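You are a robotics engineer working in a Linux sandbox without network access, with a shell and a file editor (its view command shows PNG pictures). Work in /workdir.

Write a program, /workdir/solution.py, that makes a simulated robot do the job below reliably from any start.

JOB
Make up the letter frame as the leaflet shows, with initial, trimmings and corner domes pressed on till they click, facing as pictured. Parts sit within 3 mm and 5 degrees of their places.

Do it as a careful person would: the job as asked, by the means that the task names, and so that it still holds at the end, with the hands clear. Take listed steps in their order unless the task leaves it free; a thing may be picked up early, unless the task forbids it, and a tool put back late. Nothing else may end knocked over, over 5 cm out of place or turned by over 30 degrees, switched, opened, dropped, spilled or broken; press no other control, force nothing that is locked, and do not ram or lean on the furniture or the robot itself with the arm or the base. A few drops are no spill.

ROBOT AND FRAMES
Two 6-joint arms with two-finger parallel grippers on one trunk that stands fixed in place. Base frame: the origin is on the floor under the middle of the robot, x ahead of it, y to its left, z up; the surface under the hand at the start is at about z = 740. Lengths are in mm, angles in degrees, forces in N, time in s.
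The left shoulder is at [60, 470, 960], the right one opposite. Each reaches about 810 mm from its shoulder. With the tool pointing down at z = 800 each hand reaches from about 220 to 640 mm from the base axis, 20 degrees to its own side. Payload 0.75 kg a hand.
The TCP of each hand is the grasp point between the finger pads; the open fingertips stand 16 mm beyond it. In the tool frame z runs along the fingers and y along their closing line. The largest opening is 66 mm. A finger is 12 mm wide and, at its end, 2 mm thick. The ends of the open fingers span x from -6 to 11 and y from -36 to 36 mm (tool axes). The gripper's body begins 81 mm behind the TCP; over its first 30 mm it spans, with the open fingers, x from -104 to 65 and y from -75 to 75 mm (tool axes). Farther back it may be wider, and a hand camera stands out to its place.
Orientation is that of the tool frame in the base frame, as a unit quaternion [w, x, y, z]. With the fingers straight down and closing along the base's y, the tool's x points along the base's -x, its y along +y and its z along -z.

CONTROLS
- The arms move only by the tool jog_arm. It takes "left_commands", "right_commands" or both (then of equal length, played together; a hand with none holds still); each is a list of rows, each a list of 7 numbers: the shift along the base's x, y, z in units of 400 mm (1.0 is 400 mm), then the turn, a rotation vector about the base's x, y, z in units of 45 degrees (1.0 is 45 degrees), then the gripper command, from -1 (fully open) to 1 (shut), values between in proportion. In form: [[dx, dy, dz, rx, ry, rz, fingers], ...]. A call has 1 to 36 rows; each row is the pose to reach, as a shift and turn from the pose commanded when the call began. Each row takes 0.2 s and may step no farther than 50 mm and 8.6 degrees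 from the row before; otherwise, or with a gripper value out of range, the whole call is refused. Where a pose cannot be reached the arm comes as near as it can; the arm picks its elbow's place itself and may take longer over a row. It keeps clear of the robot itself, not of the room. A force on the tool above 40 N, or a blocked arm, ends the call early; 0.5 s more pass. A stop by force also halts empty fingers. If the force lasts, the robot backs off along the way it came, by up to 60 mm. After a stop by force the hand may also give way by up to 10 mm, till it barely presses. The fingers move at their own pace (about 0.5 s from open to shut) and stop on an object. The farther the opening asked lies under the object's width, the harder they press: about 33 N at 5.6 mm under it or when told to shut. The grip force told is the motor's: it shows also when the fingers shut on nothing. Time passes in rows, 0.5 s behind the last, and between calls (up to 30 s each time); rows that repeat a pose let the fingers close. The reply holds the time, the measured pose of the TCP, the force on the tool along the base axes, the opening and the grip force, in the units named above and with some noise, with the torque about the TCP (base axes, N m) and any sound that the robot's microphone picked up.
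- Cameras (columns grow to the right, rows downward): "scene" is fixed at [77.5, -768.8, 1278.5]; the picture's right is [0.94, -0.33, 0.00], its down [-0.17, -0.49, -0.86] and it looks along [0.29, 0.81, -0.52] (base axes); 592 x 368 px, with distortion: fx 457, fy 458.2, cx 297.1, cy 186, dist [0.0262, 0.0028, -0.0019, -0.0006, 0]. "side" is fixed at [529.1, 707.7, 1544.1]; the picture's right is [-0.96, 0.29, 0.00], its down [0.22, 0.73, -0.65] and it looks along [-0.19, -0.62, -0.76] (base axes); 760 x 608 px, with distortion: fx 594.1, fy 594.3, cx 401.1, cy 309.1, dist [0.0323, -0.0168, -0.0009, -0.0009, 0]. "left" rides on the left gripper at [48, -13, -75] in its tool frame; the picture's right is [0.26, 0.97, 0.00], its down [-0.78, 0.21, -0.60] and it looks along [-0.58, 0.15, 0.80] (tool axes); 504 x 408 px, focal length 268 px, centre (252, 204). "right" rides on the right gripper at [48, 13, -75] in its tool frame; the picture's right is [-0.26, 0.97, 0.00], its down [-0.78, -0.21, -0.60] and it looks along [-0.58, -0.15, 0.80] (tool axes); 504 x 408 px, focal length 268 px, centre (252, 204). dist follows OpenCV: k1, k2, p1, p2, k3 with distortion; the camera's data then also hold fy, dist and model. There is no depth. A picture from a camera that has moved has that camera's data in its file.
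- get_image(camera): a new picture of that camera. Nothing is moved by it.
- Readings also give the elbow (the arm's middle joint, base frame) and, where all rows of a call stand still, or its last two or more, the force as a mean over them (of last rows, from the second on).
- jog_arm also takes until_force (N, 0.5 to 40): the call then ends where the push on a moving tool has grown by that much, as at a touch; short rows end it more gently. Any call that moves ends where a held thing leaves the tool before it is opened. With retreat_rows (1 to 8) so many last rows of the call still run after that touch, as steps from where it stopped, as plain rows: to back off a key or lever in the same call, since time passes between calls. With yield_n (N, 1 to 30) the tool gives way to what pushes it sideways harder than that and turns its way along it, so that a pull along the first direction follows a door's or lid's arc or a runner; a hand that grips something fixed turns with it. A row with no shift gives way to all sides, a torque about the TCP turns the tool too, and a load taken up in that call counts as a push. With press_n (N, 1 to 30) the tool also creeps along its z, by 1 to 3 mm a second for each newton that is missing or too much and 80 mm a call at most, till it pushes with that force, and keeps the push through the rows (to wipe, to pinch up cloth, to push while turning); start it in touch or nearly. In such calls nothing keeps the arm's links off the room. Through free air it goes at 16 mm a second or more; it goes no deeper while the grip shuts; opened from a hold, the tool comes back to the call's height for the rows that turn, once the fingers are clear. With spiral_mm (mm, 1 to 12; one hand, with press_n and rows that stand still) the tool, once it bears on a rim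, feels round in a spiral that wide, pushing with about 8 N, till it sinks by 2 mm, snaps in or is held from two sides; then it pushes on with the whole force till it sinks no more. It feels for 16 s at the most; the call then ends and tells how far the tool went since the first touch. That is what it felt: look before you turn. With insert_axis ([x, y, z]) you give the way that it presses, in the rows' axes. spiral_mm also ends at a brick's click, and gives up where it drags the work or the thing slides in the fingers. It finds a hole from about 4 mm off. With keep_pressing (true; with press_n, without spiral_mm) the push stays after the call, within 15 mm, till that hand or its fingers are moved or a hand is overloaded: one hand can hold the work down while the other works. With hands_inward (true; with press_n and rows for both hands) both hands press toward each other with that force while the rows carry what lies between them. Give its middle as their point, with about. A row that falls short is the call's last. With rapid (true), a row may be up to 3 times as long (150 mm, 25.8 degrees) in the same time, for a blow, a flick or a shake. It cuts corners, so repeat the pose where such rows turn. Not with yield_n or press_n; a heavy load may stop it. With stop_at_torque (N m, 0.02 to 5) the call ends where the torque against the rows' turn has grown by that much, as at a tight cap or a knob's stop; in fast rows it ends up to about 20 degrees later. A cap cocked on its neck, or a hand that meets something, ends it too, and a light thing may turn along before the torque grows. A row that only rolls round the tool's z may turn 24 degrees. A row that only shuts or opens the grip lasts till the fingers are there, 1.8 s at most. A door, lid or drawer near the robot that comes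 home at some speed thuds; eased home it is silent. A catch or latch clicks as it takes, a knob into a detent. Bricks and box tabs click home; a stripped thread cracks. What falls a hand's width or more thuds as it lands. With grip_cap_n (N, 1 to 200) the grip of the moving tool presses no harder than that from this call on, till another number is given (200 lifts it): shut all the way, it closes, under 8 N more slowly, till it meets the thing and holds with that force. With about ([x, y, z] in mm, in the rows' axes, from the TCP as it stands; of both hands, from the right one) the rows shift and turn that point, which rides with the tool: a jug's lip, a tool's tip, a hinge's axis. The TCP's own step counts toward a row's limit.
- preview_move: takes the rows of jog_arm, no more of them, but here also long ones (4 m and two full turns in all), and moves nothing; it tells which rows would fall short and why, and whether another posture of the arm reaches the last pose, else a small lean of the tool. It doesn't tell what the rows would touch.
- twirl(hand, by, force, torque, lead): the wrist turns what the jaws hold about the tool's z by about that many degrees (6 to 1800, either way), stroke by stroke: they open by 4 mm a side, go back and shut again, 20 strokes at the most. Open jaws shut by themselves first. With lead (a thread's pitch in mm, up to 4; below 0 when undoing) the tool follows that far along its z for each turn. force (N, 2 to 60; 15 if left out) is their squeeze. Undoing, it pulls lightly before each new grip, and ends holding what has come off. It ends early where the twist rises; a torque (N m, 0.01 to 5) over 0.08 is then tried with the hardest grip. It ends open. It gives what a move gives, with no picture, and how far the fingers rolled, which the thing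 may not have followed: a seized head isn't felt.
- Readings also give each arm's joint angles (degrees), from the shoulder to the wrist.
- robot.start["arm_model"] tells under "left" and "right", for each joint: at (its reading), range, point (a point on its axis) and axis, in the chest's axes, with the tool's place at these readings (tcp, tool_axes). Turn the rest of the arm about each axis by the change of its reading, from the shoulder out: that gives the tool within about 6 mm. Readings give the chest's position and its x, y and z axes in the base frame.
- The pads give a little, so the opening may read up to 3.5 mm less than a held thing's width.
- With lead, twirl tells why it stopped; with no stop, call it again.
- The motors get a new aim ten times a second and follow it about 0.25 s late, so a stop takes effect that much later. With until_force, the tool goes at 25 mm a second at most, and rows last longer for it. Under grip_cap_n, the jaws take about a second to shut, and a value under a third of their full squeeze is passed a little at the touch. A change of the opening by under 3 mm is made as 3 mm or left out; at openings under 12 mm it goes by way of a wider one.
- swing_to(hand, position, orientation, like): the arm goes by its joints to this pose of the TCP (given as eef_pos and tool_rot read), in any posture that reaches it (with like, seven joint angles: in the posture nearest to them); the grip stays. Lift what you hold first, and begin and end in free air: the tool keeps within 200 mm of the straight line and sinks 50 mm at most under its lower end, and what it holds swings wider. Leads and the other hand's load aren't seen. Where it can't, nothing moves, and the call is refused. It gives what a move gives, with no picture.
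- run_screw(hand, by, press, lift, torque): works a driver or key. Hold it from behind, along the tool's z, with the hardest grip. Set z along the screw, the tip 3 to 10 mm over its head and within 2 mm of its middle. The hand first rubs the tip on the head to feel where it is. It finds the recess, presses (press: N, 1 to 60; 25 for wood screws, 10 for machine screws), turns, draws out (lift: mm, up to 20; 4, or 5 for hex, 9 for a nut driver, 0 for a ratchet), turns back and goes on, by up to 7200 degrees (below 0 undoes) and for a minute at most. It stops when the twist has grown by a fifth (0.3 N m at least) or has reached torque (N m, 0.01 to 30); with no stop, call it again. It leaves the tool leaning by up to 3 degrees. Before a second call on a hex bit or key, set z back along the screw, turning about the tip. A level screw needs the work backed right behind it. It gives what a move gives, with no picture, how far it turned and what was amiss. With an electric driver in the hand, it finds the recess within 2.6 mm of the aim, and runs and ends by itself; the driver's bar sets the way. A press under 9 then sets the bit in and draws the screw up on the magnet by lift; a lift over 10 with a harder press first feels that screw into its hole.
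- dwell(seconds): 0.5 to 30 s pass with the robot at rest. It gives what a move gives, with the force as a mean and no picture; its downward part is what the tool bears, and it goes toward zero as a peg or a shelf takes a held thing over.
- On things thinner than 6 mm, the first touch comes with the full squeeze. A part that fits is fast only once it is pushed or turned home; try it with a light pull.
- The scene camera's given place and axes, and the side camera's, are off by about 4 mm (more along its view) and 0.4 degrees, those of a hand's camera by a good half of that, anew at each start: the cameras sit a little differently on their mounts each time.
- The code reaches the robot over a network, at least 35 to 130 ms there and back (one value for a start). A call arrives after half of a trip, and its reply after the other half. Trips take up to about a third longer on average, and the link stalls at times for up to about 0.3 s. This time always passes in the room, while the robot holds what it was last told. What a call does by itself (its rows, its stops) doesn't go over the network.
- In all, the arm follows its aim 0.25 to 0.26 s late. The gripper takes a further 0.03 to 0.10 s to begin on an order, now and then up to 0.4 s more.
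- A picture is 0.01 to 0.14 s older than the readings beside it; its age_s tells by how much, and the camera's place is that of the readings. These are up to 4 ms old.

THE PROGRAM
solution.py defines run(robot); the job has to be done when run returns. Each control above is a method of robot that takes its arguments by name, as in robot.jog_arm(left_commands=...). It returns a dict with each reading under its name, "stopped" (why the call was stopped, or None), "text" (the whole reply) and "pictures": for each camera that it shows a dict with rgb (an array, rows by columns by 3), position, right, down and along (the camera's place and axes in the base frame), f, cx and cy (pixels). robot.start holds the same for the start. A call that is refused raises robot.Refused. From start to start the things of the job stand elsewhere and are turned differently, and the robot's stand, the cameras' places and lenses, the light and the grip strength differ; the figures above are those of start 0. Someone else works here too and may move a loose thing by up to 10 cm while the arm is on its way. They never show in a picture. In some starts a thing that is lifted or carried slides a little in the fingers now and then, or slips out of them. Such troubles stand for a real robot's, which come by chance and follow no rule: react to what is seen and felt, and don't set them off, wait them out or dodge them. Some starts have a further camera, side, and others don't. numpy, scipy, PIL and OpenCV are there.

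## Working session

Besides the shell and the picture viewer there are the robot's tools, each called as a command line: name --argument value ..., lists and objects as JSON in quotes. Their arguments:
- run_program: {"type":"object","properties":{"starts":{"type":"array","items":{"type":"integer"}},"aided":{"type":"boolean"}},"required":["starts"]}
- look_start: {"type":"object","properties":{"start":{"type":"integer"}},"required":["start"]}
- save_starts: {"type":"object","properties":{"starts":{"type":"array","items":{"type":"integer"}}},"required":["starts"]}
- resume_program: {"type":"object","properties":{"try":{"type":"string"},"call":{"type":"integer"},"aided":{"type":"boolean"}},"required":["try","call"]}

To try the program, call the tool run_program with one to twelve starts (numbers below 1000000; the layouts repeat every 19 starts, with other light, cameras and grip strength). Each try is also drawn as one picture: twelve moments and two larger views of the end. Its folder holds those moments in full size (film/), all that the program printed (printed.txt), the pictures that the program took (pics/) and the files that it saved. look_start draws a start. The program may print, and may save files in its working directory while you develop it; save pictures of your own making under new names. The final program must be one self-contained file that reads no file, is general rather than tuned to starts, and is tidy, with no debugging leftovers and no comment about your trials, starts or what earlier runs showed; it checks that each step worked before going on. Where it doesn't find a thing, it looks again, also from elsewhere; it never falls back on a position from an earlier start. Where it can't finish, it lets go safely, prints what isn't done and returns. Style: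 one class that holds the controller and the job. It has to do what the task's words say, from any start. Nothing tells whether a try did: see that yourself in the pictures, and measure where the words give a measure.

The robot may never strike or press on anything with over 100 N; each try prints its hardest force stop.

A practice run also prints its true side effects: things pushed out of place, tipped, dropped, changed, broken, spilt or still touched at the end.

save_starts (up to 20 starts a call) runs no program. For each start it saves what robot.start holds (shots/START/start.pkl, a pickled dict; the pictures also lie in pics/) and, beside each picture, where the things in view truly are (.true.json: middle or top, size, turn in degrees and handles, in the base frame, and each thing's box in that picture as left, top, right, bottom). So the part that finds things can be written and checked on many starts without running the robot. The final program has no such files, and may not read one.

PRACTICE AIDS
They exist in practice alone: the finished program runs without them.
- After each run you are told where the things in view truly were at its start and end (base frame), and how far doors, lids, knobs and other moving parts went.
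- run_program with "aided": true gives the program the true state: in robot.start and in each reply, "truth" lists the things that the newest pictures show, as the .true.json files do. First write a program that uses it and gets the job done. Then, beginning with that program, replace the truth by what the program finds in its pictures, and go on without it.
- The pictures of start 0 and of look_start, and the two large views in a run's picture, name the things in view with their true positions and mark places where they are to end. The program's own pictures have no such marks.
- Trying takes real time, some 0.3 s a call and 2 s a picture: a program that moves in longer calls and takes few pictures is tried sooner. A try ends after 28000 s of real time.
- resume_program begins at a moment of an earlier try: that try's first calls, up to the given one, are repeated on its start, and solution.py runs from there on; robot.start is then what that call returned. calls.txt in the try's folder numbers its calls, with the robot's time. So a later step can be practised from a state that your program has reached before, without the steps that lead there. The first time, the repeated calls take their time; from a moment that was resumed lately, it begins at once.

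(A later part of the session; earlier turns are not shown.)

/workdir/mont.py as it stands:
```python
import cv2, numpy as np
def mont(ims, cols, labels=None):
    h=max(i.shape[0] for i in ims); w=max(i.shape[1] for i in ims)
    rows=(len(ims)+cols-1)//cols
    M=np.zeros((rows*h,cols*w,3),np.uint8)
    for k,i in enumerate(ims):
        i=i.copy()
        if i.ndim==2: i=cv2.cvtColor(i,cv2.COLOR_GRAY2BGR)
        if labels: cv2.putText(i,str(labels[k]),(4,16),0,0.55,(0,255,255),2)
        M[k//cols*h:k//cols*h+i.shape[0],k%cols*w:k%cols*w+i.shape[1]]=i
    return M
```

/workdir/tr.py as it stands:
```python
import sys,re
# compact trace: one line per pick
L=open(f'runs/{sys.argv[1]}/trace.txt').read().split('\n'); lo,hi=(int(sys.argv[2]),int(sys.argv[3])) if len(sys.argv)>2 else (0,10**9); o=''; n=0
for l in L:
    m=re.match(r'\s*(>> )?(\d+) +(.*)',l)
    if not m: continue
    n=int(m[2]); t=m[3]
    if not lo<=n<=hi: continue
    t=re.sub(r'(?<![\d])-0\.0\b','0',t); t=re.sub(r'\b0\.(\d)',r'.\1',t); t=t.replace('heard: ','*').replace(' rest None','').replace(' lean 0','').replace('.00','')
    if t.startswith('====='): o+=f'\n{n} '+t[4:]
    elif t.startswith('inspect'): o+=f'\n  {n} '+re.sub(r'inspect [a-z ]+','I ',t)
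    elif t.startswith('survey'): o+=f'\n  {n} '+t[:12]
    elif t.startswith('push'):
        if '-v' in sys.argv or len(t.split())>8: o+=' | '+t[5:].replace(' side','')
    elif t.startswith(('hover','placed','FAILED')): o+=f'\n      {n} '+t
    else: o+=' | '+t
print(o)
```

```bash
cd /workdir && python3 tr.py 023_start39 | cut -c1-520
```

```text
 | left 12 rms .42 [-.9 1.2 -.5 2.1 -2.8 6.2 0 2.7 -2.7 -2.1 1.6 0] [-1.0 1.8 2.6 -.1 0 .0] | right 12 rms .25 [-2.7 -.6 .5 4.7 -.2 3.2 0 .5 -.6 -.7 -.3 .0] [2.0 1.6 .5 -.1 -.1 -.2] | board [493.8 67.0 747.9] -90.64
  132 survey True 
132 = card [.0 18.0] cpu 49
  135 I .76 .89 [323.7 168.4 750.0] -16.56 [-.3 -1.6] | plan left .40 tilt 15 rest (lean  False) | above left .60 [.4 -.3] -.27 | rise -1.10 | shut 57.40 .87 [1.0 0] .09
      155 hover .91 [-.1 .1] .10 -.01 57.40 | at [.3 .3 -2.3] | set 0 0 1.07 0 | bedded .81 [-.1 .6 -.6 -.1 .6 -.7] .14
173 = initial [.0 18.0] cpu 52
  176 I .31 .22 [322.7 641.4 740.0] -90.48 [8.7 111.4]
  179 I .32 .09 [275.2 743.5 740.0] -141.39 [-47.5 102.1]
  182 I .33 .20 [223.0 854.8 740.0] -90.54 [-52.2 111.3] | askew .14 [226.5 856.2 750.9] 14 1.52
  190 I .30 .20 [207.3 879.7 740.0] -143.95 [-15.7 24.9]
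  190 I .36 .13 [179.8 959.6 740.0] 177.11 [-43.3 104.8] | truth ()
  215 survey True 
  218 I .46 .19 [202.5 267.9 740.0] -90.50 [4.5 107.9]
  221 I .43 .26 [207.2 377.5 740.0] -.64 [4.7 109.7]
  224 I .40 .25 [207.4 493.5 740.0] -.14 [.2 116.0] | STOP it found no way there; nothing moved
  234 I .39 .19 [208.0 614.8 740.0] .07 [.7 121.3]
  237 I .32 .22 [165.6 730.2 740.0] -90.43 [-42.4 115.4]
  240 I .32 .17 [106.0 870.6 740.0] -37 [-59.6 140.4] | askew .10 [106.0 871.5 744.2] 9.20 -1.84
  248 I .37 .24 [3.2 802.7 740.0] 35.96 [-102.8 -67.9]
  248 I .35 .18 [-14.7 978.4 740.0] 89.07 [-120.7 107.8] | truth ()
  274 survey True 
  277 I .39 .35 [585.3 521.8 740.0] 89.72 [15.3 -4.2] | askew .30 [586.6 522.8 732.7] 17.56 -14.54
  285 I .31 .21 [445.3 649.7 740.0] .28 [-139.9 127.9]
  285 I .10 .30 [569.3 534.9 740.0] 89.50 [-16.0 13.1] | truth ()
  308 survey True 
  312 I .26 .24 [205.6 -378.8 740.0] -1.58 [-8.4 -48.8]
  315 I .10 .21 [182.6 -362.4 740.0] -164.53 [-23.0 16.3]
  318 I .22 .29 [206.1 -388.6 740.0] 179.01 [23.5 -26.2] | STOP it found no way there; nothing moved
  333 I .12 .22 [186.6 -366.8 740.0] -15.22 [-19.5 21.9]
  337 I .23 .27 [205.6 -387.0 740.0] 178.50 [19.0 -20.3]
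  340 I .11 .22 [183.6 -360.9 740.0] -13.76 [-22.0 26.1] | stopped (right hand): the arm was blocked (hand on the robot's body); the commanded pose is now the measured one | askew .14 [183.2 -360.5 740.4] 13.40 -8.99
  349 I .07 [187.3 -362.5 740.0] -86.70 [3.7 -1.6]
  349 I .33 .32 [207.1 -389.2 740.0] 178.48 [23.5 -28.3] | truth ()
  375 survey True 
  378 I .45 .18 [202.5 267.1 740.0] -90.60 [4.5 109.1]
  381 I .43 .27 [207.2 385.6 740.0] -.67 [4.8 118.5]
  384 I .39 .26 [207.6 501.5 740.0] -.45 [.3 115.9] | stopped (left hand): the arm was blocked (hand on the robot's body); the commanded pose is now the measured one | STOP it found no way there; nothing moved
      392 FAILED the initial would not go on
392 = yellow bead [-30.0 -47.0] cpu 109
  398 I .48 .94 [463.4 -260.5 744.0] -41.17 [1.4 1.5] | plan right 2 tilt 35 rest (lean  False) | above right .95 [.5 .6] 1 | rise .63 | shut 16.80 .76 [.8 -.1] -5.47
      425 hover .67 [-.5 .2] 1.77 -1.19 16.80 | at [1.2 -.4 1.6] | *snap | -2.2/4 -2.7/4 -6.9/6 -7.0/9 -7.1/12 -7.2/14 -7.8/16 -7.8/0 [.4 .6] | set 0 0 .86 1
      441 placed .92 [-1.7 1.2 .0] 7 | straighten left  -7
      458 placed .90 [-.1 .5 .0] 
458 = white bead [.0 -47.0] cpu 111
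  462 I .75 .95 [502.7 -135.6 744.0] -140.31 [.7 .4] | plan right 1.22 tilt 30 rest (lean  False) | above right .95 [1.0 -.5] -1 | rise 1.13 | shut 16.60 .52 [.9 -.3] 2.57
      489 hover .70 [-.2 .0] -.84 3 16.60
      492 hover .68 [-.4 .1] 1.68 3.64 16.60 | down .64
  504 I .73 .94 [503.3 -134.5 744.0] -37.96 [.6 1.1] | askew .58 [503.2 -134.0 745.2] 4.05 .54
  512 I .62 .93 [503.5 -135.3 744.0] -37.46 [.2 -.9]
  512 I .76 .90 [503.4 -134.2 744.0] -38.21 [.1 .3] | truth () | plan right 1.69 tilt 30 rest (lean  False) | above right .93 [-.2 .5] -1 | rise .80 | shut 16.90 .78 [.0 .1] .51
      537 hover .76 [.4 0] -2.89 -3.63 16.90
      540 hover .73 [0 -.1] .82 .32 16.90 | down .51
  551 I .75 .92 [504.0 -133.8 744.0] -61.10 [.7 .7] | plan right 2.35 tilt 35 rest (lean  False) | above right .92 [.1 .3] -2 | rise .94 | shut 16.90 .65 [-.4 .1] .18
      574 hover .60 [.6 -.4] -2.52 -8.79 16.90
      577 hover .65 [-.2 -.1] 1.30 2.49 16.90 | down .89
  589 I .74 .92 [504.0 -132.9 744.0] -94.94 [0 .9] | plan right 2.41 tilt 25 rest (lean  False) | above right .93 [.2 -.3] 2 | rise .77 | shut 16.90 .82 [.3 -.3] -.59
      609 hover .71 [.5 .2] -2.24 -3.35 16.90
      612 hover .72 [.2 .5] -.82 -8.32 16.90 | down .67
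  636 I .75 .93 [504.7 -131.7 744.0] -82.38 [.8 1.2] | askew .59 [504.8 -131.4 745.1] 1.30 .86
  644 I .58 .90 [505.2 -132.4 744.0] -83.47 [.5 -.8]
  644 I .77 .89 [504.6 -131.4 744.0] -83.47 [-.1 .3] | truth () | plan right 2.83 tilt 25 rest (lean  False) | above right .95 [.7 .1] 1 | rise .58 | shut 16.90 .47 [.1 -.4] .50
      679 hover .75 [-.6 -.1] 1.28 4.07 16.90
      682 hover .60 [-.2 -.2] 1.72 3.23 16.90 | down .25
  696 I .70 .94 [504.6 -131.6 744.0] -32.51 [-.2 .0] | askew .65 [504.6 -131.7 745.1] .98 .91
  703 I .69 .93 [504.3 -131.3 744.0] -32.74 [-.2 .3]
  703 I .69 .89 [505.0 -132.3 744.0] -31.43 [.5 -.7] | truth () | plan right 2.40 tilt 25 rest (lean  False) | above right .94 [.3 -.5] -3 | rise .79 | shut 16.90 .87 [.0 -.1] -.27
      724 hover .88 [-.1 0] .78 -.08 16.90 | at [-.2 .4 -.5] | *snap | -3.5/3 -4.9/5 -4.9/7 -5.0/11 -5.1/12 -5.1/13 -5.8/14 -5.6/-1 [.1 1.4] | set 0 0 .67 2
      739 placed .94 [-1.0 .5 .0] 2
739 = blue bead [30.0 -47.0] cpu 125
  743 I .57 .91 [394.5 -213.5 744.0] -50.48 [.5 .5] | plan right .72 tilt 20 rest (lean  False) | above right .93 [.3 .9] -1 | rise .42 | shut 16.90 .63 [-.5 -.1] 2.17
      770 hover .76 [-.4 .3] -.91 2.14 16.90 | at [.9 -.5 -.3] | *snap | -3.9/5 -4.0/8 -4.5/16 -4.5/16 -5.3/19 -5.2/2 [-.4 -.3] | set 0 0 1.43 3
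      789 placed .90 [-.5 1.0 .0] -4 | straighten left .11 4
      812 placed .93 [.3 1.2 .0] 
812 = large rose [67.0 43.0] cpu 128
  816 I .55 .87 [512.9 -193.2 744.0] -80.33 [.9 .8] | plan right 1.56 tilt 30 rest (lean  False) | above right .65 [.5 .5] -.15 | rise .96 | shut 27.30 .61 [1.4 -.4] .02
      840 hover .60 [0 .1] -.21 -.16 27.30 | at [.6 .1 .2] | *snap | -.5/4 -.9/7 -5.1/6 -6.5/11 -6.3/3 [.7 .2] | set 0 0 .74 4
      852 placed .66 [-1.0 1.2 .0] .33
852 = small rose [50.0 8.0] cpu 129
  855 I .69 .85 [443.5 -145.8 744.0] -50.09 [-.5 .2] | plan right 1.09 tilt 25 rest (lean  False) | above right .71 [.4 .5] .05 | rise .68 | shut 21.10 .66 [.2 .1] -.38
      883 hover .62 [-.2 .0] .28 .14 21.10 | at [.7 -.9 .2] | *snap | -.9/5 -5.1/5 -5.2/9 -6.5/13 -6.2/2 [-1.0 .5] | set 0 0 .75 5
      907 placed .76 [-.7 1.0 0] .15
907 = medium rose [74.0 -19.0] cpu 131
  910 I .55 .86 [473.8 -317.6 744.0] -70.27 [1.8 .4] | plan right 1.32 tilt 10 rest (lean  False) | above right .84 [.2 .4] -.29 | rise .35 | shut 23.20 .71 [1.6 -.5] .85
      933 hover .66 [.2 .1] -.81 .15 23.20 | at [.2 -.3 -1.0] | *snap | -.1/5 -3.9/4 -5.1/8 -5.2/10 -6.5/8 -6.4/6 [.3 .5] | set 0 0 -.56 6
      948 placed .81 [-.3 .3 0] -.32
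948 = small rose [-52.0 -4.0] cpu 132
  951 I .75 .86 [591.9 -297.3 744.0] 59.95 [-.1 .7] | plan right 4.02 tilt  rest ([292.9 -5.8 740.0] 119.36) | above right .85 [-.5 -.5] -.30 | rise .63 | shut 21.40 .76 [-.7 -.2] .16
      986 hover .68 [.0 0] -.20 .07 21.40 | down -.12
  1003 I .35 .83 [293.2 -5.0 740.0] 119.57 [.3 .8] | plan left  tilt  rest (lean  False) | above left .78 [.5 -.4] -.16 | rise -.37 | shut 21.10 .63 [.4 .5] -.94
      1027 hover .72 [.1 0] -.21 .12 21 | at [-.8 -.7 .8] | *snap | set 0 0 -.91 7
      1038 placed .69 [.3 .7 0] -.92
1038 = large rose [-67.0 -43.0] cpu 136
  1043 I .54 .88 [404.9 -270.4 744.0] -10.36 [.9 -.4] | plan right 4 tilt  rest ([292.9 -5.8 740.0] -90.64) | above right .87 [-.2 0] .33 | rise .04 | shut 26.80 .62 [0 -.2] .25
      1071 hover .59 [0 -.2] .35 .03 26.80 | down .21
  1086 I .25 .77 [292.7 -6.9 740.0] -90.36 [-.2 -1.1] | plan left  tilt  rest (lean  False) | above left .75 [.4 -.3]  | rise -.16 | shut 27.30 .57 [.4 .6] -.02
      1108 hover .48 [.1 .3] -.68 .21 27.30 | at [-.5 .3 -1.1] | *snap | -.2/5 -.7/7 -4.9/5 -6.6/12 -6.6/2 [.2 -.3] | set 0 0 -.76 8
      1126 placed .80 [-.4 -.2 0] -.43
1126 = butterfly [-62.0 40.0] cpu 140
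  1130 I .34 .69 [581.7 -239.7 744.0] -115.21 [1.7 .3] | plan right 4.33 tilt 5 rest ([292.9 -5.8 740.0] -60.64) | above right .67 [-.1 -.4] -.19 | rise .36 | shut 25.30 .56 [1.9 -.1] -1
      1158 hover .55 [.2 -.4] -.39 .19 25.20 | down -.27
  1169 I .13 .71 [293.5 -5.4 740.0] -60.67 [.6 .4] | plan left .26 tilt 10 rest (lean  False) | above left .62 [.3 -.3] .01 | rise .15 | shut 25.10 .67 [-.3 .2] -.29
      1194 hover .72 [.1 -.1] -.12 .06 25.10 | at [-.9 .6 .8] | *snap | -2.4/3 -4.2/4 -6.5/3 -6.8/5 -7.7/7 -7.9/4 [-.4 -.1] | set 0 0 .15 9
      1219 placed .64 [-.6 .2 0] .16
1219 = leaf sprig [59.0 -50.0] cpu 145
  1224 I .51 .68 [561.7 -125.1 744.0] -30.13 [-6.3 12.9] | plan right 5.81 tilt 20 rest ([292.9 -5.8 740.0] -15.64) | above right .78 [.9 -.4] -.15 | rise .75 | shut 13.90 .53 [1.4 -.3] 8.42
      1254 hover .76 [0 .1] .86 -.31 13.90 | down -.42
  1267 I .32 .78 [291.0 -4.9 740.0] -21.62 [-1.9 .8] | plan left .45 tilt 20 rest (lean  False) | above left .77 [.9 -.6] -.12 | rise .46 | shut 13.90 .77 [.4 .5] .28
      1301 hover .91 [.4 -.1] -3.47 -1.02 13.90 | at [.4 .8 .8] | *snap | set 0 0 .63 10
      1321 placed .68 [1.0 .5 .0] -2.81
1321 = long moulding [.0 79.0] cpu 148
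  1325 I .77 .80 [514.9 227.1 740.0] .58 [4.9 1.1] | plan left 3.31 tilt 25 rest (lean  False) | above left .53 [-2.4 .1] -.08 | rise -.38 | shut 20.80 .62 [.2 .4] .32
      1351 hover .54 [0 .1] -.07 .13 20.80 | at [-.5 1.2 .1] | -5.5/2 -9.9/3 -14.3/2 -18.3/4 -18.5/2 [.4 .5] | set 0 0 .88 10 | bedded .68 [.9 .5 -.6 .9 .5 -1.1] .30
1369 = long moulding [.0 -79.0] cpu 151
  1373 I .77 .79 [422.9 283.6 740.0] 4.36 [-1.1 -.4] | plan left  tilt  rest (lean  False) | above left .52 [-1.0 -.6] .17 | rise -1.54 | shut 20.80 .69 [.2 .0] .01
      1393 hover .63 [0 .6] .80 .34 20.80 | at [-.1 .1 -.2] | -3.8/2 -7.9/2 -11.4/3 -15.9/2 -18.3/8 -18.3/4 [-.8 1.0] | set 0 0 .51 10 | bedded .69 [-1.4 -1.5 -1.3 -1.4 -1.4 -1.7] 3.14
1419 = short moulding [-104.0 .0] cpu 153
  1423 I .80 .78 [525.8 382.1 740.0] 6.67 [1.8 .1] | plan left  tilt  rest (lean  False) | above left .48 [-1.9 -.7] .13 | rise -1.87 | shut 20.80 .67 [.9 -.1] .09
      1447 hover .60 [.0 0] .01 .08 20.80 | at [-.4 1.2 -1.3] | -.5/3 -1.6/5 -4.3/4 -7.1/2 -9.9/4 -12.3/5 -12.5/0 [0 .2] | set 0 0 -.58 10 | bedded .73 [-.6 1.9 -1.9 -.6 1.5 -.8] 1.32
1477 = short moulding [104.0 .0] cpu 155
  1480 I .79 .79 [428.1 451.4 740.0] 1.75 [.1 1.4] | plan left 5.11 tilt  rest ([292.9 -5.8 740.0] -60.64) | above left .40 [-2.0 -.2] .05
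  1486 I .79 .79 [428.2 451.6 740.0] 1.78 [.1 .2] | askew .68 [428.4 451.6 737.9] .49 -2.66
  1493 I .80 .66 [428.5 451.9 740.0] 1.07 [.2 .3]
  1493 I .81 .72 [428.5 451.6 740.0] 1.68 [.3 .0] | truth (([567.0 70.0 754.0] 90 0) ([408.0 71.0 754.0] -90 0) ([487.0 175.0 754.0]  0)) | plan left 5.95 tilt 25 rest (lean  False) | above left .47 [-.1 -.2] -.01 | rise -2.37 | shut 20.80 .62 [.6 .5] -.31
      1517 hover .64 [.1 -.9] -.63 -.07 20.80 | at [-.2 .8 .0] | set 0 0 1.01 10 | bedded .67 [-1.1 -.1 .4 -1.1 -.3 -.1] 2.53
1535 = corner dome [-104.0 79.0] cpu 165
  1539 I .31 .74 [384.8 -155.8 744.0] -11.06 [.8 .2] | plan left 3.31 tilt 40 rest (lean  False) | above left .65 [1.9 -2.0] - | rise 2.76 | shut 14.80 .66 [.3 .3] -
      1572 hover .66 [-.1 -.2] 1.08 - 14.80 | felt 1.22 .70 [-2.8 .1]
      1583 hover .65 [-.1 -.2] .85  14.80 | at [.4 -.1 -1.1] | set 0 0 5.52 10
      1595 hover .65 [-.1 0] .72 - 14.80 | at [2.2 .5 1.0] | *snap | -2.9/5 -4.8/4 -6.6/4 -6.9/5 -7.0/8 -7.2/11 -7.3/13 -7.4/14 -8.6/17 -8.1/0 [1.0 -.2] | set 1.70 0 -.55 11
      1613 placed .91 [1.2 .9 .0] 
1613 = corner dome [104.0 79.0] cpu 166
  1617 I .34 .77 [454.0 -202.8 744.0] .68 [2.0 1.2] | plan right 1.23 tilt 30 rest (lean  False) | above right .89 [.3 .1] - | rise .85 | shut 14.80 .80 [.8 -.1] 
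      1649 hover .58 [0 .1] .21 - 14.80 | felt 1.30 .76 [-.3 -1.0]
      1658 hover .54 [.1 -.1] -.12 - 14.80 | at [-.1 .1 -1.2] | set 0 0 4.82 11
      1676 hover .56 [.1 .1] -.62  14.80 | at [2.8 -.5 2.2] | *snap | -4.0/5 -4.1/6 -4.3/11 -5.0/12 -9.0/11 -9.3/15 -9.4/17 -9.6/16 -9.8/18 -10.9/20 -11.0/4 [-1.6 -.5] | set 1.70 0 -1.75 12
      1696 placed .90 [-.1 1.4 .0] -
1696 = corner dome [-104.0 -79.0] cpu 167
  1699 I .35 .86 [523.0 -250.5 744.0] -3.05 [1.0 -.5] | plan right 4 tilt  rest ([292.9 -5.8 740.0] -90.64) | above right .88 [.1 .3] - | rise .45 | shut 14.70 .82 [.2 -.2] 
      1723 hover .88 [.0 -.1] -.03 - 14.70 | down .15
  1740 I .21 .90 [293.0 -6.5 740.0] 3.71 [.1 -.7] | plan left  tilt  rest (lean  False) | above left .89 [.4 .0] - | rise -.17 | shut 14.80 .69 [.0 .4] 
      1773 hover .72 [.1 -.2] .46  14.80 | felt -.33 .49 [-.1 .6]
      1783 hover .70 [.2 -.3] .73  14.80 | at [.6 .4 1.0] | -2.3/5 -3.1/8 -3.4/8 -7.5/4 -7.7/14 -8.0/17 -8.0/18 -8.0/19 -8.5/19 -8.7/21 -8.8/8 [.2 .2] | set 0 0 -.68 12
      1803 placed .74 [-.1 -.3 0]  | *snap | -.9/6 -1.0/8 -1.0/10 -1.1/15 -1.1/17 -1.2/20 -2.2/24 -2.2/3 [.1 .2] | pressed left  .80 [-.7 .8] (0 0) -2.02 13
      1824 placed .69 [-.2 -.7 1.5] 
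1824 = corner dome [104.0 -79.0] cpu 170
  1828 I .34 .82 [414.7 -327.9 744.0] -.67 [.7 -1.9] | plan right  tilt  rest (lean  False) | above right .85 [-.2 0] - | rise -.18 | shut 14.80 .79 [3.8 -1.4] 
      1855 hover .63 [-.3 .2] 2.18 - 14.80 | felt .61 .65 [-.8 -.2]
      1866 hover .70 [-.4 .5] 1.75 - 14.80 | at [-.1 -.2 -.1] | .0/7 0/9 -1.4/10 -1.3/12 -1.3/3 [.1 .8] | set 0 0 5.53 13
      1888 hover .67 [.4 -1.1] -6.55  14.80 | at [1.0 .6 -.9] | -3.2/5 -3.5/10 -3.5/13 -3.8/15 -9.0/14 -8.9/10 [-1.8 -1.9] | set 1.70 0 -2.82 13
      1905 placed .83 [.3 -1.4 0]  | *snap | -1.3/7 -1.4/10 -1.4/11 -1.8/15 -2.4/18 -2.4/4 [0 -.2] | pressed right  .81 [-.9 .4] (0 0) -.96 14
      1931 placed .84 [-.2 -.7 1.5] 
```

View /workdir/runs/023_start39/film.png

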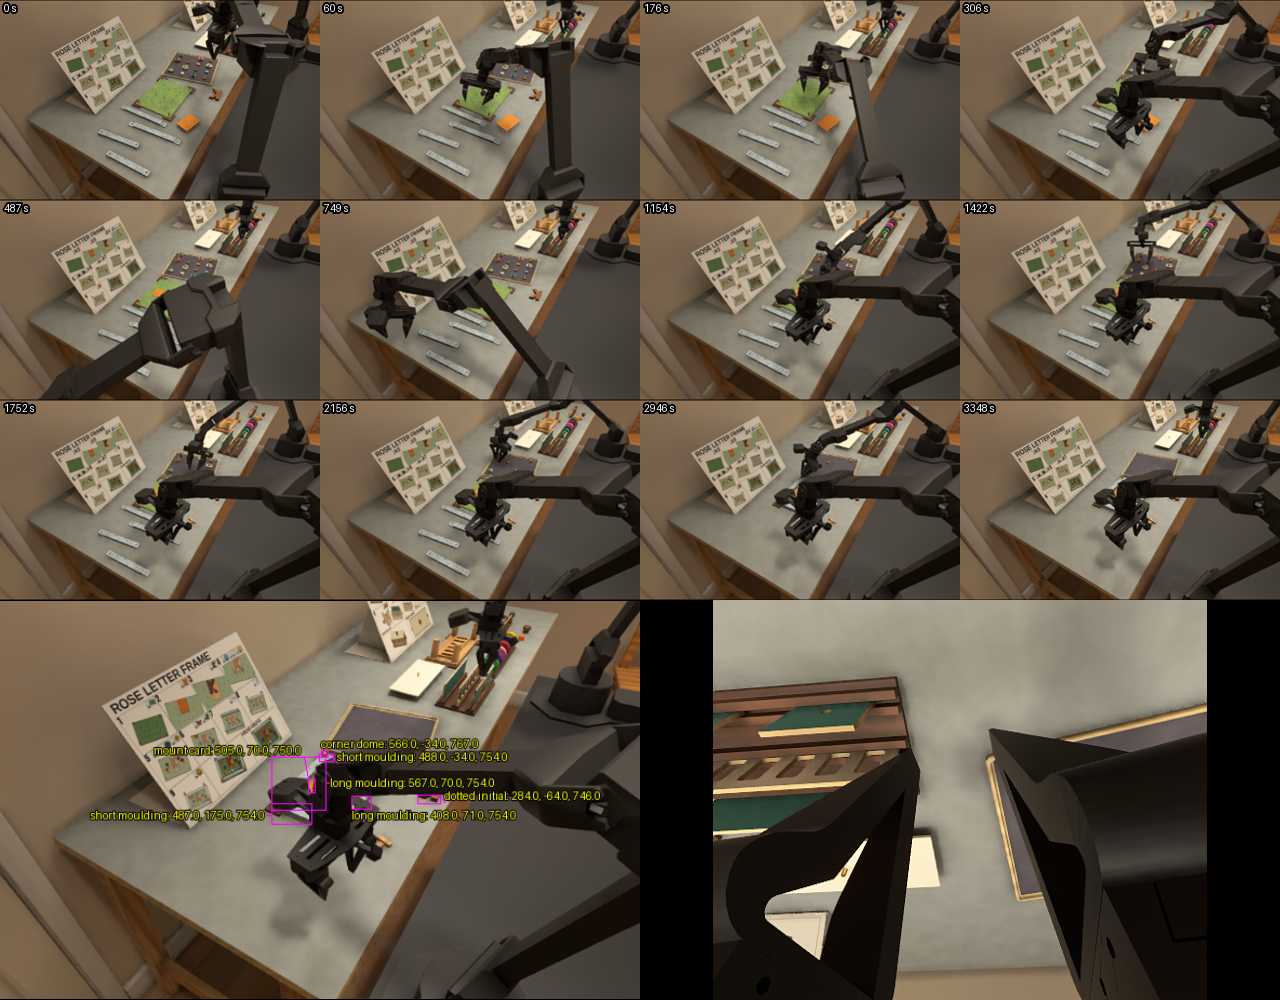

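```bash
cd /workdir && python3 tr.py 023_start49 | cut -c1-480
```

```text
 | left 12 rms .29 [-1.6 .7 -.4 3.3 -.9 1.3 .0 -.6 1.7 -2.1 .1 0] [3.9 1.2 -2.7 -.1 -.1 .0] | right 12 rms .27 [.1 .7 .1 -1.5 -.6 5.2 .0 .7 -1.2 -1.0 .3 0] [-2.1 -2.5 -1.1 .0 -.1 .2] | board [590.0 17.0 747.8] -90.40
  123 survey True 
123 = card [.0 18.0] cpu 43
  127 I .87 .89 [431.8 56.2 750.0] 5.89 [-.2 .2] | plan left 13.24 tilt  rest ([431.8 56.2 750.0] 179.60) | above left .88 [.0 .5] -.26 | rise -.15 | shut 57.60 .46 [.5 .1] .11
      163 hover .55 [-.1 .1] - -.06 57.60 | down -.36
  176 I .62 .90 [432.4 55.2 750.0] 179.51 [.6 -1.0] | plan left 9.20 tilt 40 rest (lean 8 False) | above left .88 [.2 -.9] .04 | rise .90 | shut 57.40 .55 [2.8 .1] .26
      207 hover .75 [0 -.1] .11 -.03 57.40 | at [.1 -.9 -.3] | set 0 0 3.88 0 | bedded .83 [.3 1.2 -.8 .3 1.2 -.7] .29
223 = initial [.0 18.0] cpu 49
  227 I .68 .72 [421.0 -84.1 740.0] -45.35 [1.0 1.9] | plan right 22.59 tilt 5 rest ([389.7 -26.6 740.0] -90.40) | above right .67 [.7 -1.0] .50 | rise .15 | shut 25.10 .87 [-.2 -.2] .93
      251 hover .90 [0 .0] .02 -.02 25.10 | down 1.13
  261 I .49 .69 [389.3 -26.4 740.0] -90.28 [-.4 .2] | plan left 18.50 tilt 45 rest (lean 8 True) | above left .80 [.4 1.3] -.53 | rise 1.52 | shut 26.80 .34 [.4 .4] -5.12
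      288 hover .69 [.0 0] -.21 .16 26.80 | felt -.82
      308 hover .68 [.1 .0] -.85 .37 26.80 | at [1.0 -1.7 2.3] | -3.6/5 -3.7/7 -3.9/10 -4.0/12 -.8/1 [1.6 -2.1] | set 0 0 7.40 0
      323 hover .59 [-.1 .0] -.76 .53 26.80 | at [1.7 -.1 -1.2] | set 1.70 0 7.48 0
      339 hover .50 [0 -.1] -1.64 .75 26.60 | at [-1.3 -.8 -.8] | set -1.70 0 7.69 0
      350 hover .35 [.4 -.1] -.41 1.45 26.20 | at [.2 1.3 -1.1] | set .50 1.70 7.81 0
      363 hover .37 [-.3 -.8] -1.63 -.56 26 | at [1.8 -2.5 4.8] | -4.6/1 -1.7/1 -2.5/1 -1.2/2 -6.0/2 -1.4/1 3.3/1 [2.7 -1.6] | set .50 -1.70 12.43 0
      388 hover .35 [-.1 -1.0] 1.67 .72 25.70 | stopped in row 1 (left hand): the held thing left the tool; the commanded pose is now the measured one | STOP the left arm was stopped: stopped in row 1 (left hand): the held thing left the tool; the commanded pose is now the measured one
  400 I .37 .58 [617.1 1.1 747.8] -89.72 [3.1 -14.8] | askew .71 [612.8 3.5 750.9] 1.57 2.08
  408 I .31 .54 [626.3 4.7 747.8] -93.29 [9.2 3.6]
  408 I .49 .51 [615.1 -15.6 747.8] -84.50 [-2.0 -16.7] | truth (([611.0 7.0 758.0] -88 0)) | plan left 212 tilt 60 rest (lean 8 True)
      408 FAILED no grip brings the initial to its place
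408 = yellow bead [-30.0 -47.0] cpu 61
  412 I .41 .95 [544.6 -338.3 744.0] -47.53 [-1.4 -.3] | plan right 3.29 tilt 40 rest (lean  False) | above right .96 [.3 -.7] -1 | rise -1.16 | shut 16.70 .81 [-.3 .3] -.21
      446 hover .59 [.3 .1] -1.98 .23 16.70 | at [-.5 1.0 -3.6] | *snap | set 0 0 .67 1
      462 placed .92 [-.8 .5 .0] -1
462 = white bead [.0 -47.0] cpu 63
  465 I .70 .94 [600.3 -219.3 744.0] -147.77 [.3 .7] | plan right 1.98 tilt 35 rest (lean  False) | above right .93 [-.6 .5] 1 | rise -.80 | shut 16.90 .74 [-.1 -.2] -.26
      502 hover .74 [.0 -.1] -.49 .84 16.90 | at [-.2 -.7 .1] | *snap | -1.1/5 -1.7/5 -5.8/5 -6.1/12 -6.2/13 -7.5/15 -6.8/1 [1.1 1.5] | set 0 0 -.38 2
      519 placed .93 [-1.0 1.5 .0] 1
519 = blue bead [30.0 -47.0] cpu 64
  522 I .62 .90 [483.1 -282.6 744.0] -56.74 [1.1 1.4] | plan right 1.26 tilt 30 rest (lean  False) | above right .90 [-.6 -.1] -2 | rise -.73 | shut 16.70 .67 [1.3 .4] 1.12
      558 hover .69 [.1 0] -1.14 -.92 16.70 | at [.5 .7 -1.0] | *snap | -.2/2 -4.8/5 -4.8/9 -4.7/12 -5.1/18 -4.9/15 -5.1/17 -5.7/18 -5.5/3 [.3 0] | set 0 0 .21 3
      575 placed .86 [-.8 1.2 .0] -1
575 = large rose [67.0 43.0] cpu 66
  578 I .57 .86 [602.7 -277.0 744.0] -87.84 [.7 1.0] | plan right 4.12 tilt 45 rest (lean  False) | above right .42 [-.5 -.4] -.85
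  584 I .58 .87 [602.8 -277.0 744.0] -87.85 [.0 0] | askew .73 [602.8 -277.1 742.5] .49 -1.52
  592 I .66 .82 [602.7 -277.4 744.0] -87.77 [-.1 -.3]
  592 I .56 .49 [603.2 -270.0 744.0] 141.07 [.5 7.0] | truth () | plan right 6.45 tilt 50 rest (lean  False) | above right .39 [-.4 -.9] -1.65
  620 survey True 
  624 I .59 .85 [602.8 -277.3 744.0] -87.87 [.8 .7] | plan right 4.12 tilt 45 rest (lean  False) | above right .43 [-.9 -.4] -.93
  630 I .58 .88 [602.7 -277.2 744.0] -87.97 [0 .1] | askew .74 [602.8 -277.2 742.6] .55 -1.48
  638 I .66 .81 [602.9 -277.4 744.0] -87.62 [.1 -.2]
  638 I .57 .64 [602.8 -277.7 744.0] -87.89 [.0 -.5] | truth () | plan right 6.45 tilt 50 rest (lean  False) | above right .41 [-.2 -1.1] -1.38
  666 survey True 
  670 I .59 .86 [602.6 -277.1 744.0] -88.06 [.6 .9] | askew .72 [602.7 -277.2 742.6] .37 -1.47
  678 I .66 .82 [602.6 -277.3 744.0] -87.74 [-.1 -.2]
  678 I .57 .51 [603.2 -268.3 744.0] 77.49 [.6 8.8] | truth () | plan right 6.74 tilt 40 rest (lean  False) | above right .48 [-.9 -.5] -.20 | rise -.98 | shut 26.80 .67 [-.9 .1] .02
      713 hover .63 [0 -.1] .26 .09 26.80 | at [-.4 .3 -1.7] | *snap | -.2/5 -.7/9 -4.3/8 -5.1/8 -5.8/10 -5.9/2 [.9 .2] | set 0 0 -.56 4
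      729 placed .60 [-.4 .4 0] -.51
729 = small rose [50.0 8.0] cpu 98
  732 I .70 .86 [540.6 -222.0 744.0] -57.46 [.6 0] | plan right 21.99 tilt  rest ([389.7 -26.6 740.0] -60.40) | above right .75 [-.2 .6] -.11 | rise -1.50 | shut 21.10 .66 [.5 -.3] -.10
      757 hover .71 [.0 .1] -.16 -.34 21.10 | down -.51
  781 I .42 .83 [390.1 -23.7 740.0] -60.43 [.4 2.9] | plan left 17.99 tilt 50 rest (lean  True) | above left .56 [1.6 .3] .66 | rise 1.90 | shut 20.90 .72 [.4 -.1] -.28
      807 hover .73 [.0 .1] -.32 .25 20.90 | felt 2.04
      816 hover .69 [.1 .1] -.33 -.12 20.90 | at [.2 -.5 -.7] | set 0 0 1.87 4 | unsure .45 [2.7 2.3 .0] -2.88
      842 placed .77 [.6 1.9 .0] -3.77 | straighten right 27.34 3.77 | unsure .58 [.9 .0 1.5] 4.16
      859 placed .72 [.2 1.2 1.5] 5.76 | straighten right 111.36 -5.76
      861 placed .65 [.8 .2 1.5] 5.39 | straighten right 110.87 -5.39
      863 placed .65 [.8 .5 1.5] 5.85 | straighten right 111.46 -5.85
      865 placed .69 [.8 .3 1.5] 6.51 | straighten right 112.35 -6.51
      867 placed .68 [.8 .3 1.5] 6.13 | straighten right 111.81 -6.13
      869 placed .67 [.9 .2 1.5] 6.34 | straighten right 112.08 -6.34
      871 placed .67 [.8 .2 1.5] 6.21 | straighten right 111.90 -6.21
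      873 placed .64 [.9 .2 1.5] 6.16 | straighten right 111.84 -6.16
      875 placed .67 [.9 .2 1.5] 6.35 | straighten right 112.10 -6.35
      875 FAILED the small rose is on its peg but would not click
875 = medium rose [74.0 -19.0] cpu 104
  878 I .56 .85 [547.9 -396.2 744.0] -77.61 [1.9 -.2] | plan right 5.08 tilt  rest ([547.9 -396.2 744.0] 119.60) | above right .57 [0 .9] -.42 | rise -2.03 | shut 23.80 .74 [.3 -.3] .36
      902 hover .67 [.0 -.1] -.15 -.04 23.80 | down -2.47
  925 I .54 .88 [547.3 -397.6 744.0] 119.85 [-.6 -1.4] | plan right 1.08 tilt 25 rest (lean  False) | above right .58 [.5 1.5] -.44 | rise -1.51 | shut 23.30 .62 [1.5 -.1] -.59
      950 hover .62 [-.2 -.1] .52 .69 23.30 | at [1.2 1.5 .3] | -1.8/5 -1.9/7 -2.0/10 -2.0/13 -1.6/1 [.2 -.1] | set 0 0 5.28 4
      965 hover .60 [-.1 0] -.06 .10 23.80 | at [.9 .3 -1.7] | -.6/4 -1.1/10 -1.7/10 -4.6/7 -5.1/8 -5.6/11 -6.5/13 -6.9/14 -6.3/5 [.9 -.4] | set 1.70 0 -1.54 4
      993 placed .74 [0 2.0 .0] -4.06 | straighten right 1.21 4.06
      1017 placed .62 [-.1 1.1 1.5] -1.38 | *snap | pressed right 1.25 .73 [1.1 .3] (0 0) -1.83 5 | unsure .52 [.3 .4 1.5] -1.35
      1044 placed .84 [-.4 .7 1.5] -1.01
1044 = small rose [-52.0 -4.0] cpu 109
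  1048 I .41 .74 [599.4 -32.0 747.8] -85.02 [1.8 1.0] | askew .62 [598.2 -32.3 749.1] .38 1.29
  1056 I .19 .43 [602.6 -18.4 747.8] -72.96 [3.2 13.5]
  1056 I .34 .41 [614.2 -34.9 747.8] -176.22 [14.8 -2.9] | truth (([632.0 -46.0 759.0] -93 0) ([596.0 -29.0 759.0] -85 0) ([570.0 -53.0 758.0] -91 0)) | plan left 23.06 tilt 50 rest (lean  False) | above left .47 [.2 -2.7] .43 | rise 4.31 | shut 21.10 .41 [-2.0 .5] 1.88
      1090 hover .56 [.0 0] -.37 .01 21.10 | at [1.2 .4 1.5] | -.2/10 .1/9 -1.6/11 -5.1/13 -5.6/15 -6.0/14 -6.7/14 -7.2/12 -7.2/4 [.2 -2.7] | set 0 0 1.29 5 | unsure .40 [2.9 .7 .0] -5.50
      1112 placed .89 [-.1 -.7 .0] -4.56 | straighten left 1.36 4.56
      1126 placed .68 [.2 .0 1.5] .44 | *snap | pressed left 1.43 .78 [.1 -.2] (0 0) -1.85 6
      1152 placed .68 [-.3 -.5 1.5] -.13
1152 = large rose [-67.0 -43.0] cpu 115
  1156 I .50 .87 [486.0 -340.4 744.0] -17.36 [2.0 -.4] | askew .71 [485.9 -340.2 742.5] .16 -1.52
  1165 I .65 .73 [486.1 -340.4 744.0] -18.06 [.0 .0]
  1165 I .56 .66 [485.9 -339.5 744.0] -17.25 [-.1 .9] | truth (([631.0 -47.0 759.0] -93 0) ([584.0 72.0 757.0] -90 0) ([569.0 -54.0 758.0] -91 0)) | plan right 4.46 tilt  rest ([389.7 -26.6 740.0] -90.40) | above right .68 [.2 .7] -.22 | rise -1.63 | shut 26.80 .64 [.3 -.1] .10
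      1190 hover .51 [0 0] .02 .08 26.80 | down -.18
  1205 I .32 .73 [390.6 -25.7 740.0] -90.94 [.9 .8] | plan left .46 tilt 20 rest (lean  False) | above left .71 [.2 .7] -.81 | rise .90 | shut 26.80 .58 [.8 -.3] .68
      1228 hover .61 [.1 0] -.01 -.24 26.80 | at [1.8 .1 1.0] | *snap | -3.0/4 -6.3/2 -7.5/5 -7.6/8 -7.7/12 -8.7/11 -8.6/5 [-1.2 .6] | set 0 0 -.64 7
      1244 placed .74 [-.3 0 0] .31
1244 = butterfly [-62.0 40.0] cpu 121
  1249 I .35 .69 [665.9 -332.5 744.0] -122.86 [1.9 1.5] | plan right 12.16 tilt 25 rest ([389.9 3.4 740.0] -90.40) | above right .53 [-.9 -1.2] .28 | rise -1.88 | shut 25.30 .69 [.6 -.3] .42
      1289 hover .63 [.0 .1] .04 .12 25.30 | down .82
  1300 I .19 .67 [390.7 4.2 740.0] -91.40 [.8 .7] | plan left 7.21 tilt 45 rest (lean  False) | above left .54 [.8 1.0]  | rise 1.37 | shut 37.40 .67 [2.0 0] .03
      1325 hover .68 [.0 0] .28 .02 37.40 | at [.5 .4 -7.0] | *snap | set 0 0 -1.24 8 | unsure .60 [.0 -.2 .0] .48
      1350 placed .66 [-.3 -.4 .0] 1.17
1350 = leaf sprig [59.0 -50.0] cpu 127
  1356 I .54 .75 [660.9 -216.8 744.0] -37.82 [.9 1.2] | plan right 18.44 tilt 35 rest ([389.7 -26.6 740.0] -30.40) | above right .69 [-.9 1.1] .10 | rise -1.40 | shut  .10 [-3.8 .1] 2.82
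  1390 I .51 .78 [673.5 -221.1 744.0] -65.79 [12.6 -4.3] | askew .72 [673.5 -221.2 742.5] .58 -1.55
  1398 I .50 .77 [672.6 -220.6 744.0] -65.50 [-.9 .5]
  1398 I .48 .77 [673.4 -221.8 744.0] -65.71 [-.1 -.6] | truth () | plan left 319.51 tilt 15 rest ([389.9 3.4 740.0] -30.40)
      1398 FAILED no grip brings the leaf sprig to its place
```

```bash
cd /workdir && python3 tr.py 023_start51 | cut -c1-520; cat dv.py
```

```text
 | left 12 rms .26 [.9 -.6 1.4 .1 -.1 -.2 0 -.9 1.7 -.8 -.7 0] [-.3 .4 -3.0 .2 0 0] | right 12 rms .22 [1.6 .3 -.6 -3.4 -2.5 -1.9 0 -.3 .6 -.8 1.8 .0] [1.1 -.2 2.4 .1 .1 .1] | board [442.6 -24.7 747.9] -89.05
  135 survey True 
135 = sprig 0 -6 0 1
  139 I .56 .78 [489.2 -217.3 744.0] -33.67 [-.8 -3.3] | plan right .02 | true (([489.0 -228.0 753.0] -34 0)) | above right .81 [-.4 .1] .15 | rise .06 | shut 13.80 .09 [-3.7 -.6] -2.33
160 = sprig 0 -6 20 1
  163 I .57 .79 [488.0 -216.5 744.0] -32.99 [-1.2 .8] | plan right .46 | true (([488.0 -227.0 753.0] -34 0)) | above right .78 [-.1 -.2] .14 | rise .75 | shut 13.80 .34 [.9 .3] -7.02 | true (([489.0 -226.0 753.0] -34 0))
      187 hover  [.0 .0]   13.80 | down .70 -.30
      201 hover  [.0 .0]   13.80
203 = sprig 0 -6 40 1
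  208 I .58 .78 [489.2 -215.4 744.0] -25.84 [1.2 1.1] | plan right 1.80 | true (([490.0 -225.0 753.0] -27 0)) | above right .70 [.8 -.8] .39 | rise 1.15 | shut 13.80 .84 [.0 .5] -6.26 | true (([490.0 -226.0 753.0] -29 1))
      228 hover .77 [-.3 -.1] 2.22 1.18 13.80 | down 1.12 -.41
      245 hover .76 [.5 .8] -4.63 -4.68 13.80
247 = sprig 0 -6 55 1
  250 I .57 .78 [490.7 -215.0 744.0] -22.62 [1.4 .5] | plan right 3.38 | true (([492.0 -225.0 753.0] -24 0)) | above right .50 [1.5 -1.9] 1.05 | rise 2 | shut  .73 [6.2 .4] .99
273 = sprig 0 -4 0 1
  276 I .55 .78 [496.6 -217.0 744.0] -35.79 [5.9 -2.0] | plan right .01 | true (([496.0 -229.0 753.0] -37 0)) | above right .79 [-.3 -.2] -.11 | rise .16 | shut 13.80 .76 [1.3 .2] -7.90 | true (([497.0 -230.0 754.0] -36 0))
      298 hover .88 [-.2 .4] .67 .75 13.80 | down .34 -.22
      311 hover .74 [.2 0] -2.23 -.50 13.80
313 = sprig 0 -4 20 1
  316 I .58 .77 [499.7 -215.6 744.0] -28.97 [3.1 1.4] | plan right .45 | true (([500.0 -226.0 753.0] -30 0)) | above right .74 [.4 -.5] .04 | rise .49 | shut 13.80 .47 [1.2 .3] .50 | true (([500.0 -228.0 754.0] -30 0))
      335 hover .83 [-.1 .0] .49 1.67 13.80 | down .06 -.36
      351 hover .23 [.9 -.1] -8.22 -.03 13.80
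353 = sprig 0 -4 40 1
  356 I .58 .78 [499.5 -215.3 744.0] -30.97 [-.2 .4] | plan right 1.79 | true (([500.0 -226.0 753.0] -32 0)) | above right .66 [.4 -1.2] .23 | rise 1.30 | shut 13.80 .80 [.8 -.1] 5.21 | true (([500.0 -226.0 754.0] -31 0))
      379 hover .69 [.1 .0] -.61 1.47 13.80 | down 1.17 -.38
      393 hover .81 [.2 .1] -.75 .33 13.80
395 = sprig 0 -4 55 1
  398 I .57 .78 [500.0 -213.7 744.0] -38.02 [.5 1.5] | plan right 3.37 | true (([500.0 -226.0 753.0] -39 0)) | above right .56 [.6 -2.1] .47 | rise 2 | shut  .28 [5.9 .8] 1.99
419 = sprig 180 0 -10 1
  422 I .49 .75 [514.9 -222.6 744.0] 6.16 [14.9 -8.9] | plan right .67 | true (([517.0 -228.0 753.0] 5 0)) | above right .76 [.2 -.1] .08 | rise .17 | shut 19.20 .42 [-.1 -1.0] .14
444 = sprig 180 0 -25 1
  448 I .09 .30 [511.5 -218.6 744.0] -6.71 [-3.4 4.0] | askew .36 [510.8 -214.0 753.9] 118.33 -12.15
  456 I .04 .35 [510.9 -219.2 744.0] 10.01 [-.6 -.7]
  456 I .06 .51 [510.6 -218.1 744.0] -59.71 [-.8 .5] | plan right 103.56
456 = sprig 180 -2 -10 1
  459 I .08 .31 [511.0 -218.7 744.0] -10.75 [.4 -.7] | askew .40 [510.6 -214.4 754.2] 114.92 -10.12
  467 I .04 .32 [510.8 -219.0 744.0] 11.31 [-.2 -.3]
  467 I .07 .51 [510.5 -218.8 744.0] -59.48 [-.5 0] | plan right 102.25
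467 = sprig 180 -2 -25 1
  470 I .08 .31 [511.0 -219.2 744.0] -83.42 [.5 -.4] | askew .41 [507.2 -226.3 746.3] 51.81 -3.47
  478 I .04 .33 [510.6 -219.2 744.0] 11.77 [-.4 .0]
  478 I .07 .51 [510.7 -218.7 744.0] -59.61 [-.4 .5] | plan right 103.56
478 = sprig 0 -4 20 2.50
  481 I .07 .31 [510.8 -219.3 744.0] -8.07 [.1 -.6] | askew .43 [511.2 -213.9 750.7] 93.24 -12.30
  489 I .04 .32 [510.6 -219.2 744.0] 5.64 [-.2 .1]
  489 I .08 .50 [510.9 -218.2 744.0] -59.35 [.1 1.1] | truth ()
  514 survey False
514 = sprig 0 -4 40 2.50
  517 I .09 .33 [510.9 -219.6 744.0] -4.32 [0 -1.4] | askew .42 [511.5 -214.3 750.8] 90.99 -9.07
  525 I .04 .35 [511.5 -219.9 744.0] -31.30 [.6 -.3]
  525 I .06 .37 [510.0 -220.4 744.0] 14.73 [-.9 -.8] | truth ()
  553 survey False
553 = sprig 0 -2 55 1
  556 I .07 .29 [510.8 -219.4 744.0] -59.22 [.9 1.0] | askew .50 [511.6 -213.9 752.2] 103.26 -19.71 | truth () | plan right 119.93
564 = sprig 0 -2 40 1
  567 I .06 .30 [511.3 -218.0 744.0] 30.89 [-.3 -4.0] | askew .56 [511.6 -213.9 753.0] 106.81 -.67 | truth () | plan right 117.23
576 = sprig 0 -2 20 1
  579 I .06 .31 [511.3 -218.2 744.0] 30.53 [-.3 -4.3] | askew .58 [511.4 -213.9 753.0] 106.64 -.67 | truth () | plan right 117.55
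588 = sprig 0 -2 0 1
  591 I .07 .29 [511.0 -218.7 744.0] 29 [-.4 -4.8] | askew .53 [511.4 -213.9 752.9] 106.51 -.79 | truth () | plan right 117.57
600 = sprig 0 -5 30 .70
  603 I .07 .32 [511.2 -218.9 744.0] -25.41 [-.1 -5.1] | askew .40 [511.9 -213.1 750.7] 95.72 -9.38
  612 I .04 .36 [511.1 -218.4 744.0] -64.04 [-.2 .6]
  612 I .06 .38 [509.8 -222.8 744.0] 18.55 [-1.4 -3.9] | truth ()
  636 survey False
636 = sprig 0 -5 45 .70
  639 I .07 .31 [511.0 -219.3 744.0] -60.54 [1.2 3.6] | askew .44 [512.1 -213.9 751.1] 96.51 -20.07
  647 I .04 .34 [511.2 -219.5 744.0] -30.90 [.2 -.3]
  647 I .06 .51 [510.5 -218.4 744.0] -59.64 [-.5 .9] | plan right 4.39 | true (([508.0 -232.0 757.0] -29 105)) | above right .21 [-1.1 -1.3] -6.19
from lib import *
import pickle,sys,glob,time,os
from mont import mont
np.set_printoptions(precision=2,suppress=True,linewidth=220)
def load(r):
    D=pickle.load(open(f'runs/{r}/log.pkl','rb')); D['run']=r
    F=sorted([f for f in glob.glob(f'runs/{r}/pics/*.png') if f.endswith(('left.png','right.png')) and '/000_' not in f],key=lambda f:int(os.path.basename(f).split('_')[0]))
    if len(F)!=len(D['log']): print('pictures',len(F),'log',len(D['log']))
    for f,l in zip(F,D['log']): l['file']=f
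    return D
def picture(D,l):
    return dict(rgb=cv2.imread(l['file'])[...,::-1],f=267.5,cx=252.,cy=204.)
def view(D,l):
    e=l.get('err',D['errors'][l['hand']]); h=l['hand']
    v=make_view(picture(D,l),camera_pose(h,l['q'],e),camera_mount(h,e),l['w']); v.tool=v.pose@inverse(camera_mount(h,e)); v.green=l.get('green',D.get('green',{}).get(h)); return v
def draw(v,shape,pose,size=130,zoom=3,at=None,label=None):
    c=project(v,moved(pose,np.array([[0,0,6.]])))[0] if at is None else at
    M=np.array([[-zoom,0,size*zoom/2+zoom*c[0]],[0,-zoom,size*zoom/2+zoom*c[1]]]); im=np.uint8(cv2.warpAffine(255*(v.image[...,::-1]/255)**.8,M,(int(size*zoom),)*2,flags=cv2.INTER_CUBIC).clip(0,255))
    p,n=contour(v,shape,pose)
    for q in project(v,moved(pose,p))@M[:,:2].T+M[:,2]: cv2.circle(im,tuple(np.int32(q*8)),6,(255,0,255) if zoom<0 else (0,0,255),-1,cv2.LINE_AA,3)
    if label: cv2.putText(im,label,(3,14),0,.45,(0,255,255),1)
    return im
DATA=['013_start104','014_start107','014_start106','014_start100','014_start116']

def greens(D):
    D['green']={}; P=moved(D['board'],level_loop(list(product(range(-90,91,15),range(-70,71,14))),0))
    for h in HANDS:
        C=[]
        for l in D['log']:
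            if l['tag']=='cal' and l['hand']==h:
                v=view(D,l); px=project(v,P); C.append(sample(v.image,px)[sample(v.clear,px)>0])
        D['green'][h]=np.median(np.vstack(C),0)

def recal(D):
    b=FrameMaker.__new__(FrameMaker); b.errors=dict(D['errors']); b.board=D['board']; b.sightings=list(D['sight']); b.fingertips={}
    for _ in range(2):
        for h in HANDS:
            V=[view(D,l) for l in D['log'] if l['hand']==h and l['tag'] in('cal','calibrate') and l['w']>65]
            b.fingertips[h]=Record(pixels=fingertips_in(V,camera_mount(h,b.errors[h])),focal=267.5,centre=V[0].centre)
        b.adjust_calibration()
    D['old']=D['errors']; D['errors']=b.errors; D['board']=b.board
    for l in D['log']: l['old']=l.pop('err',None)
    return b
```

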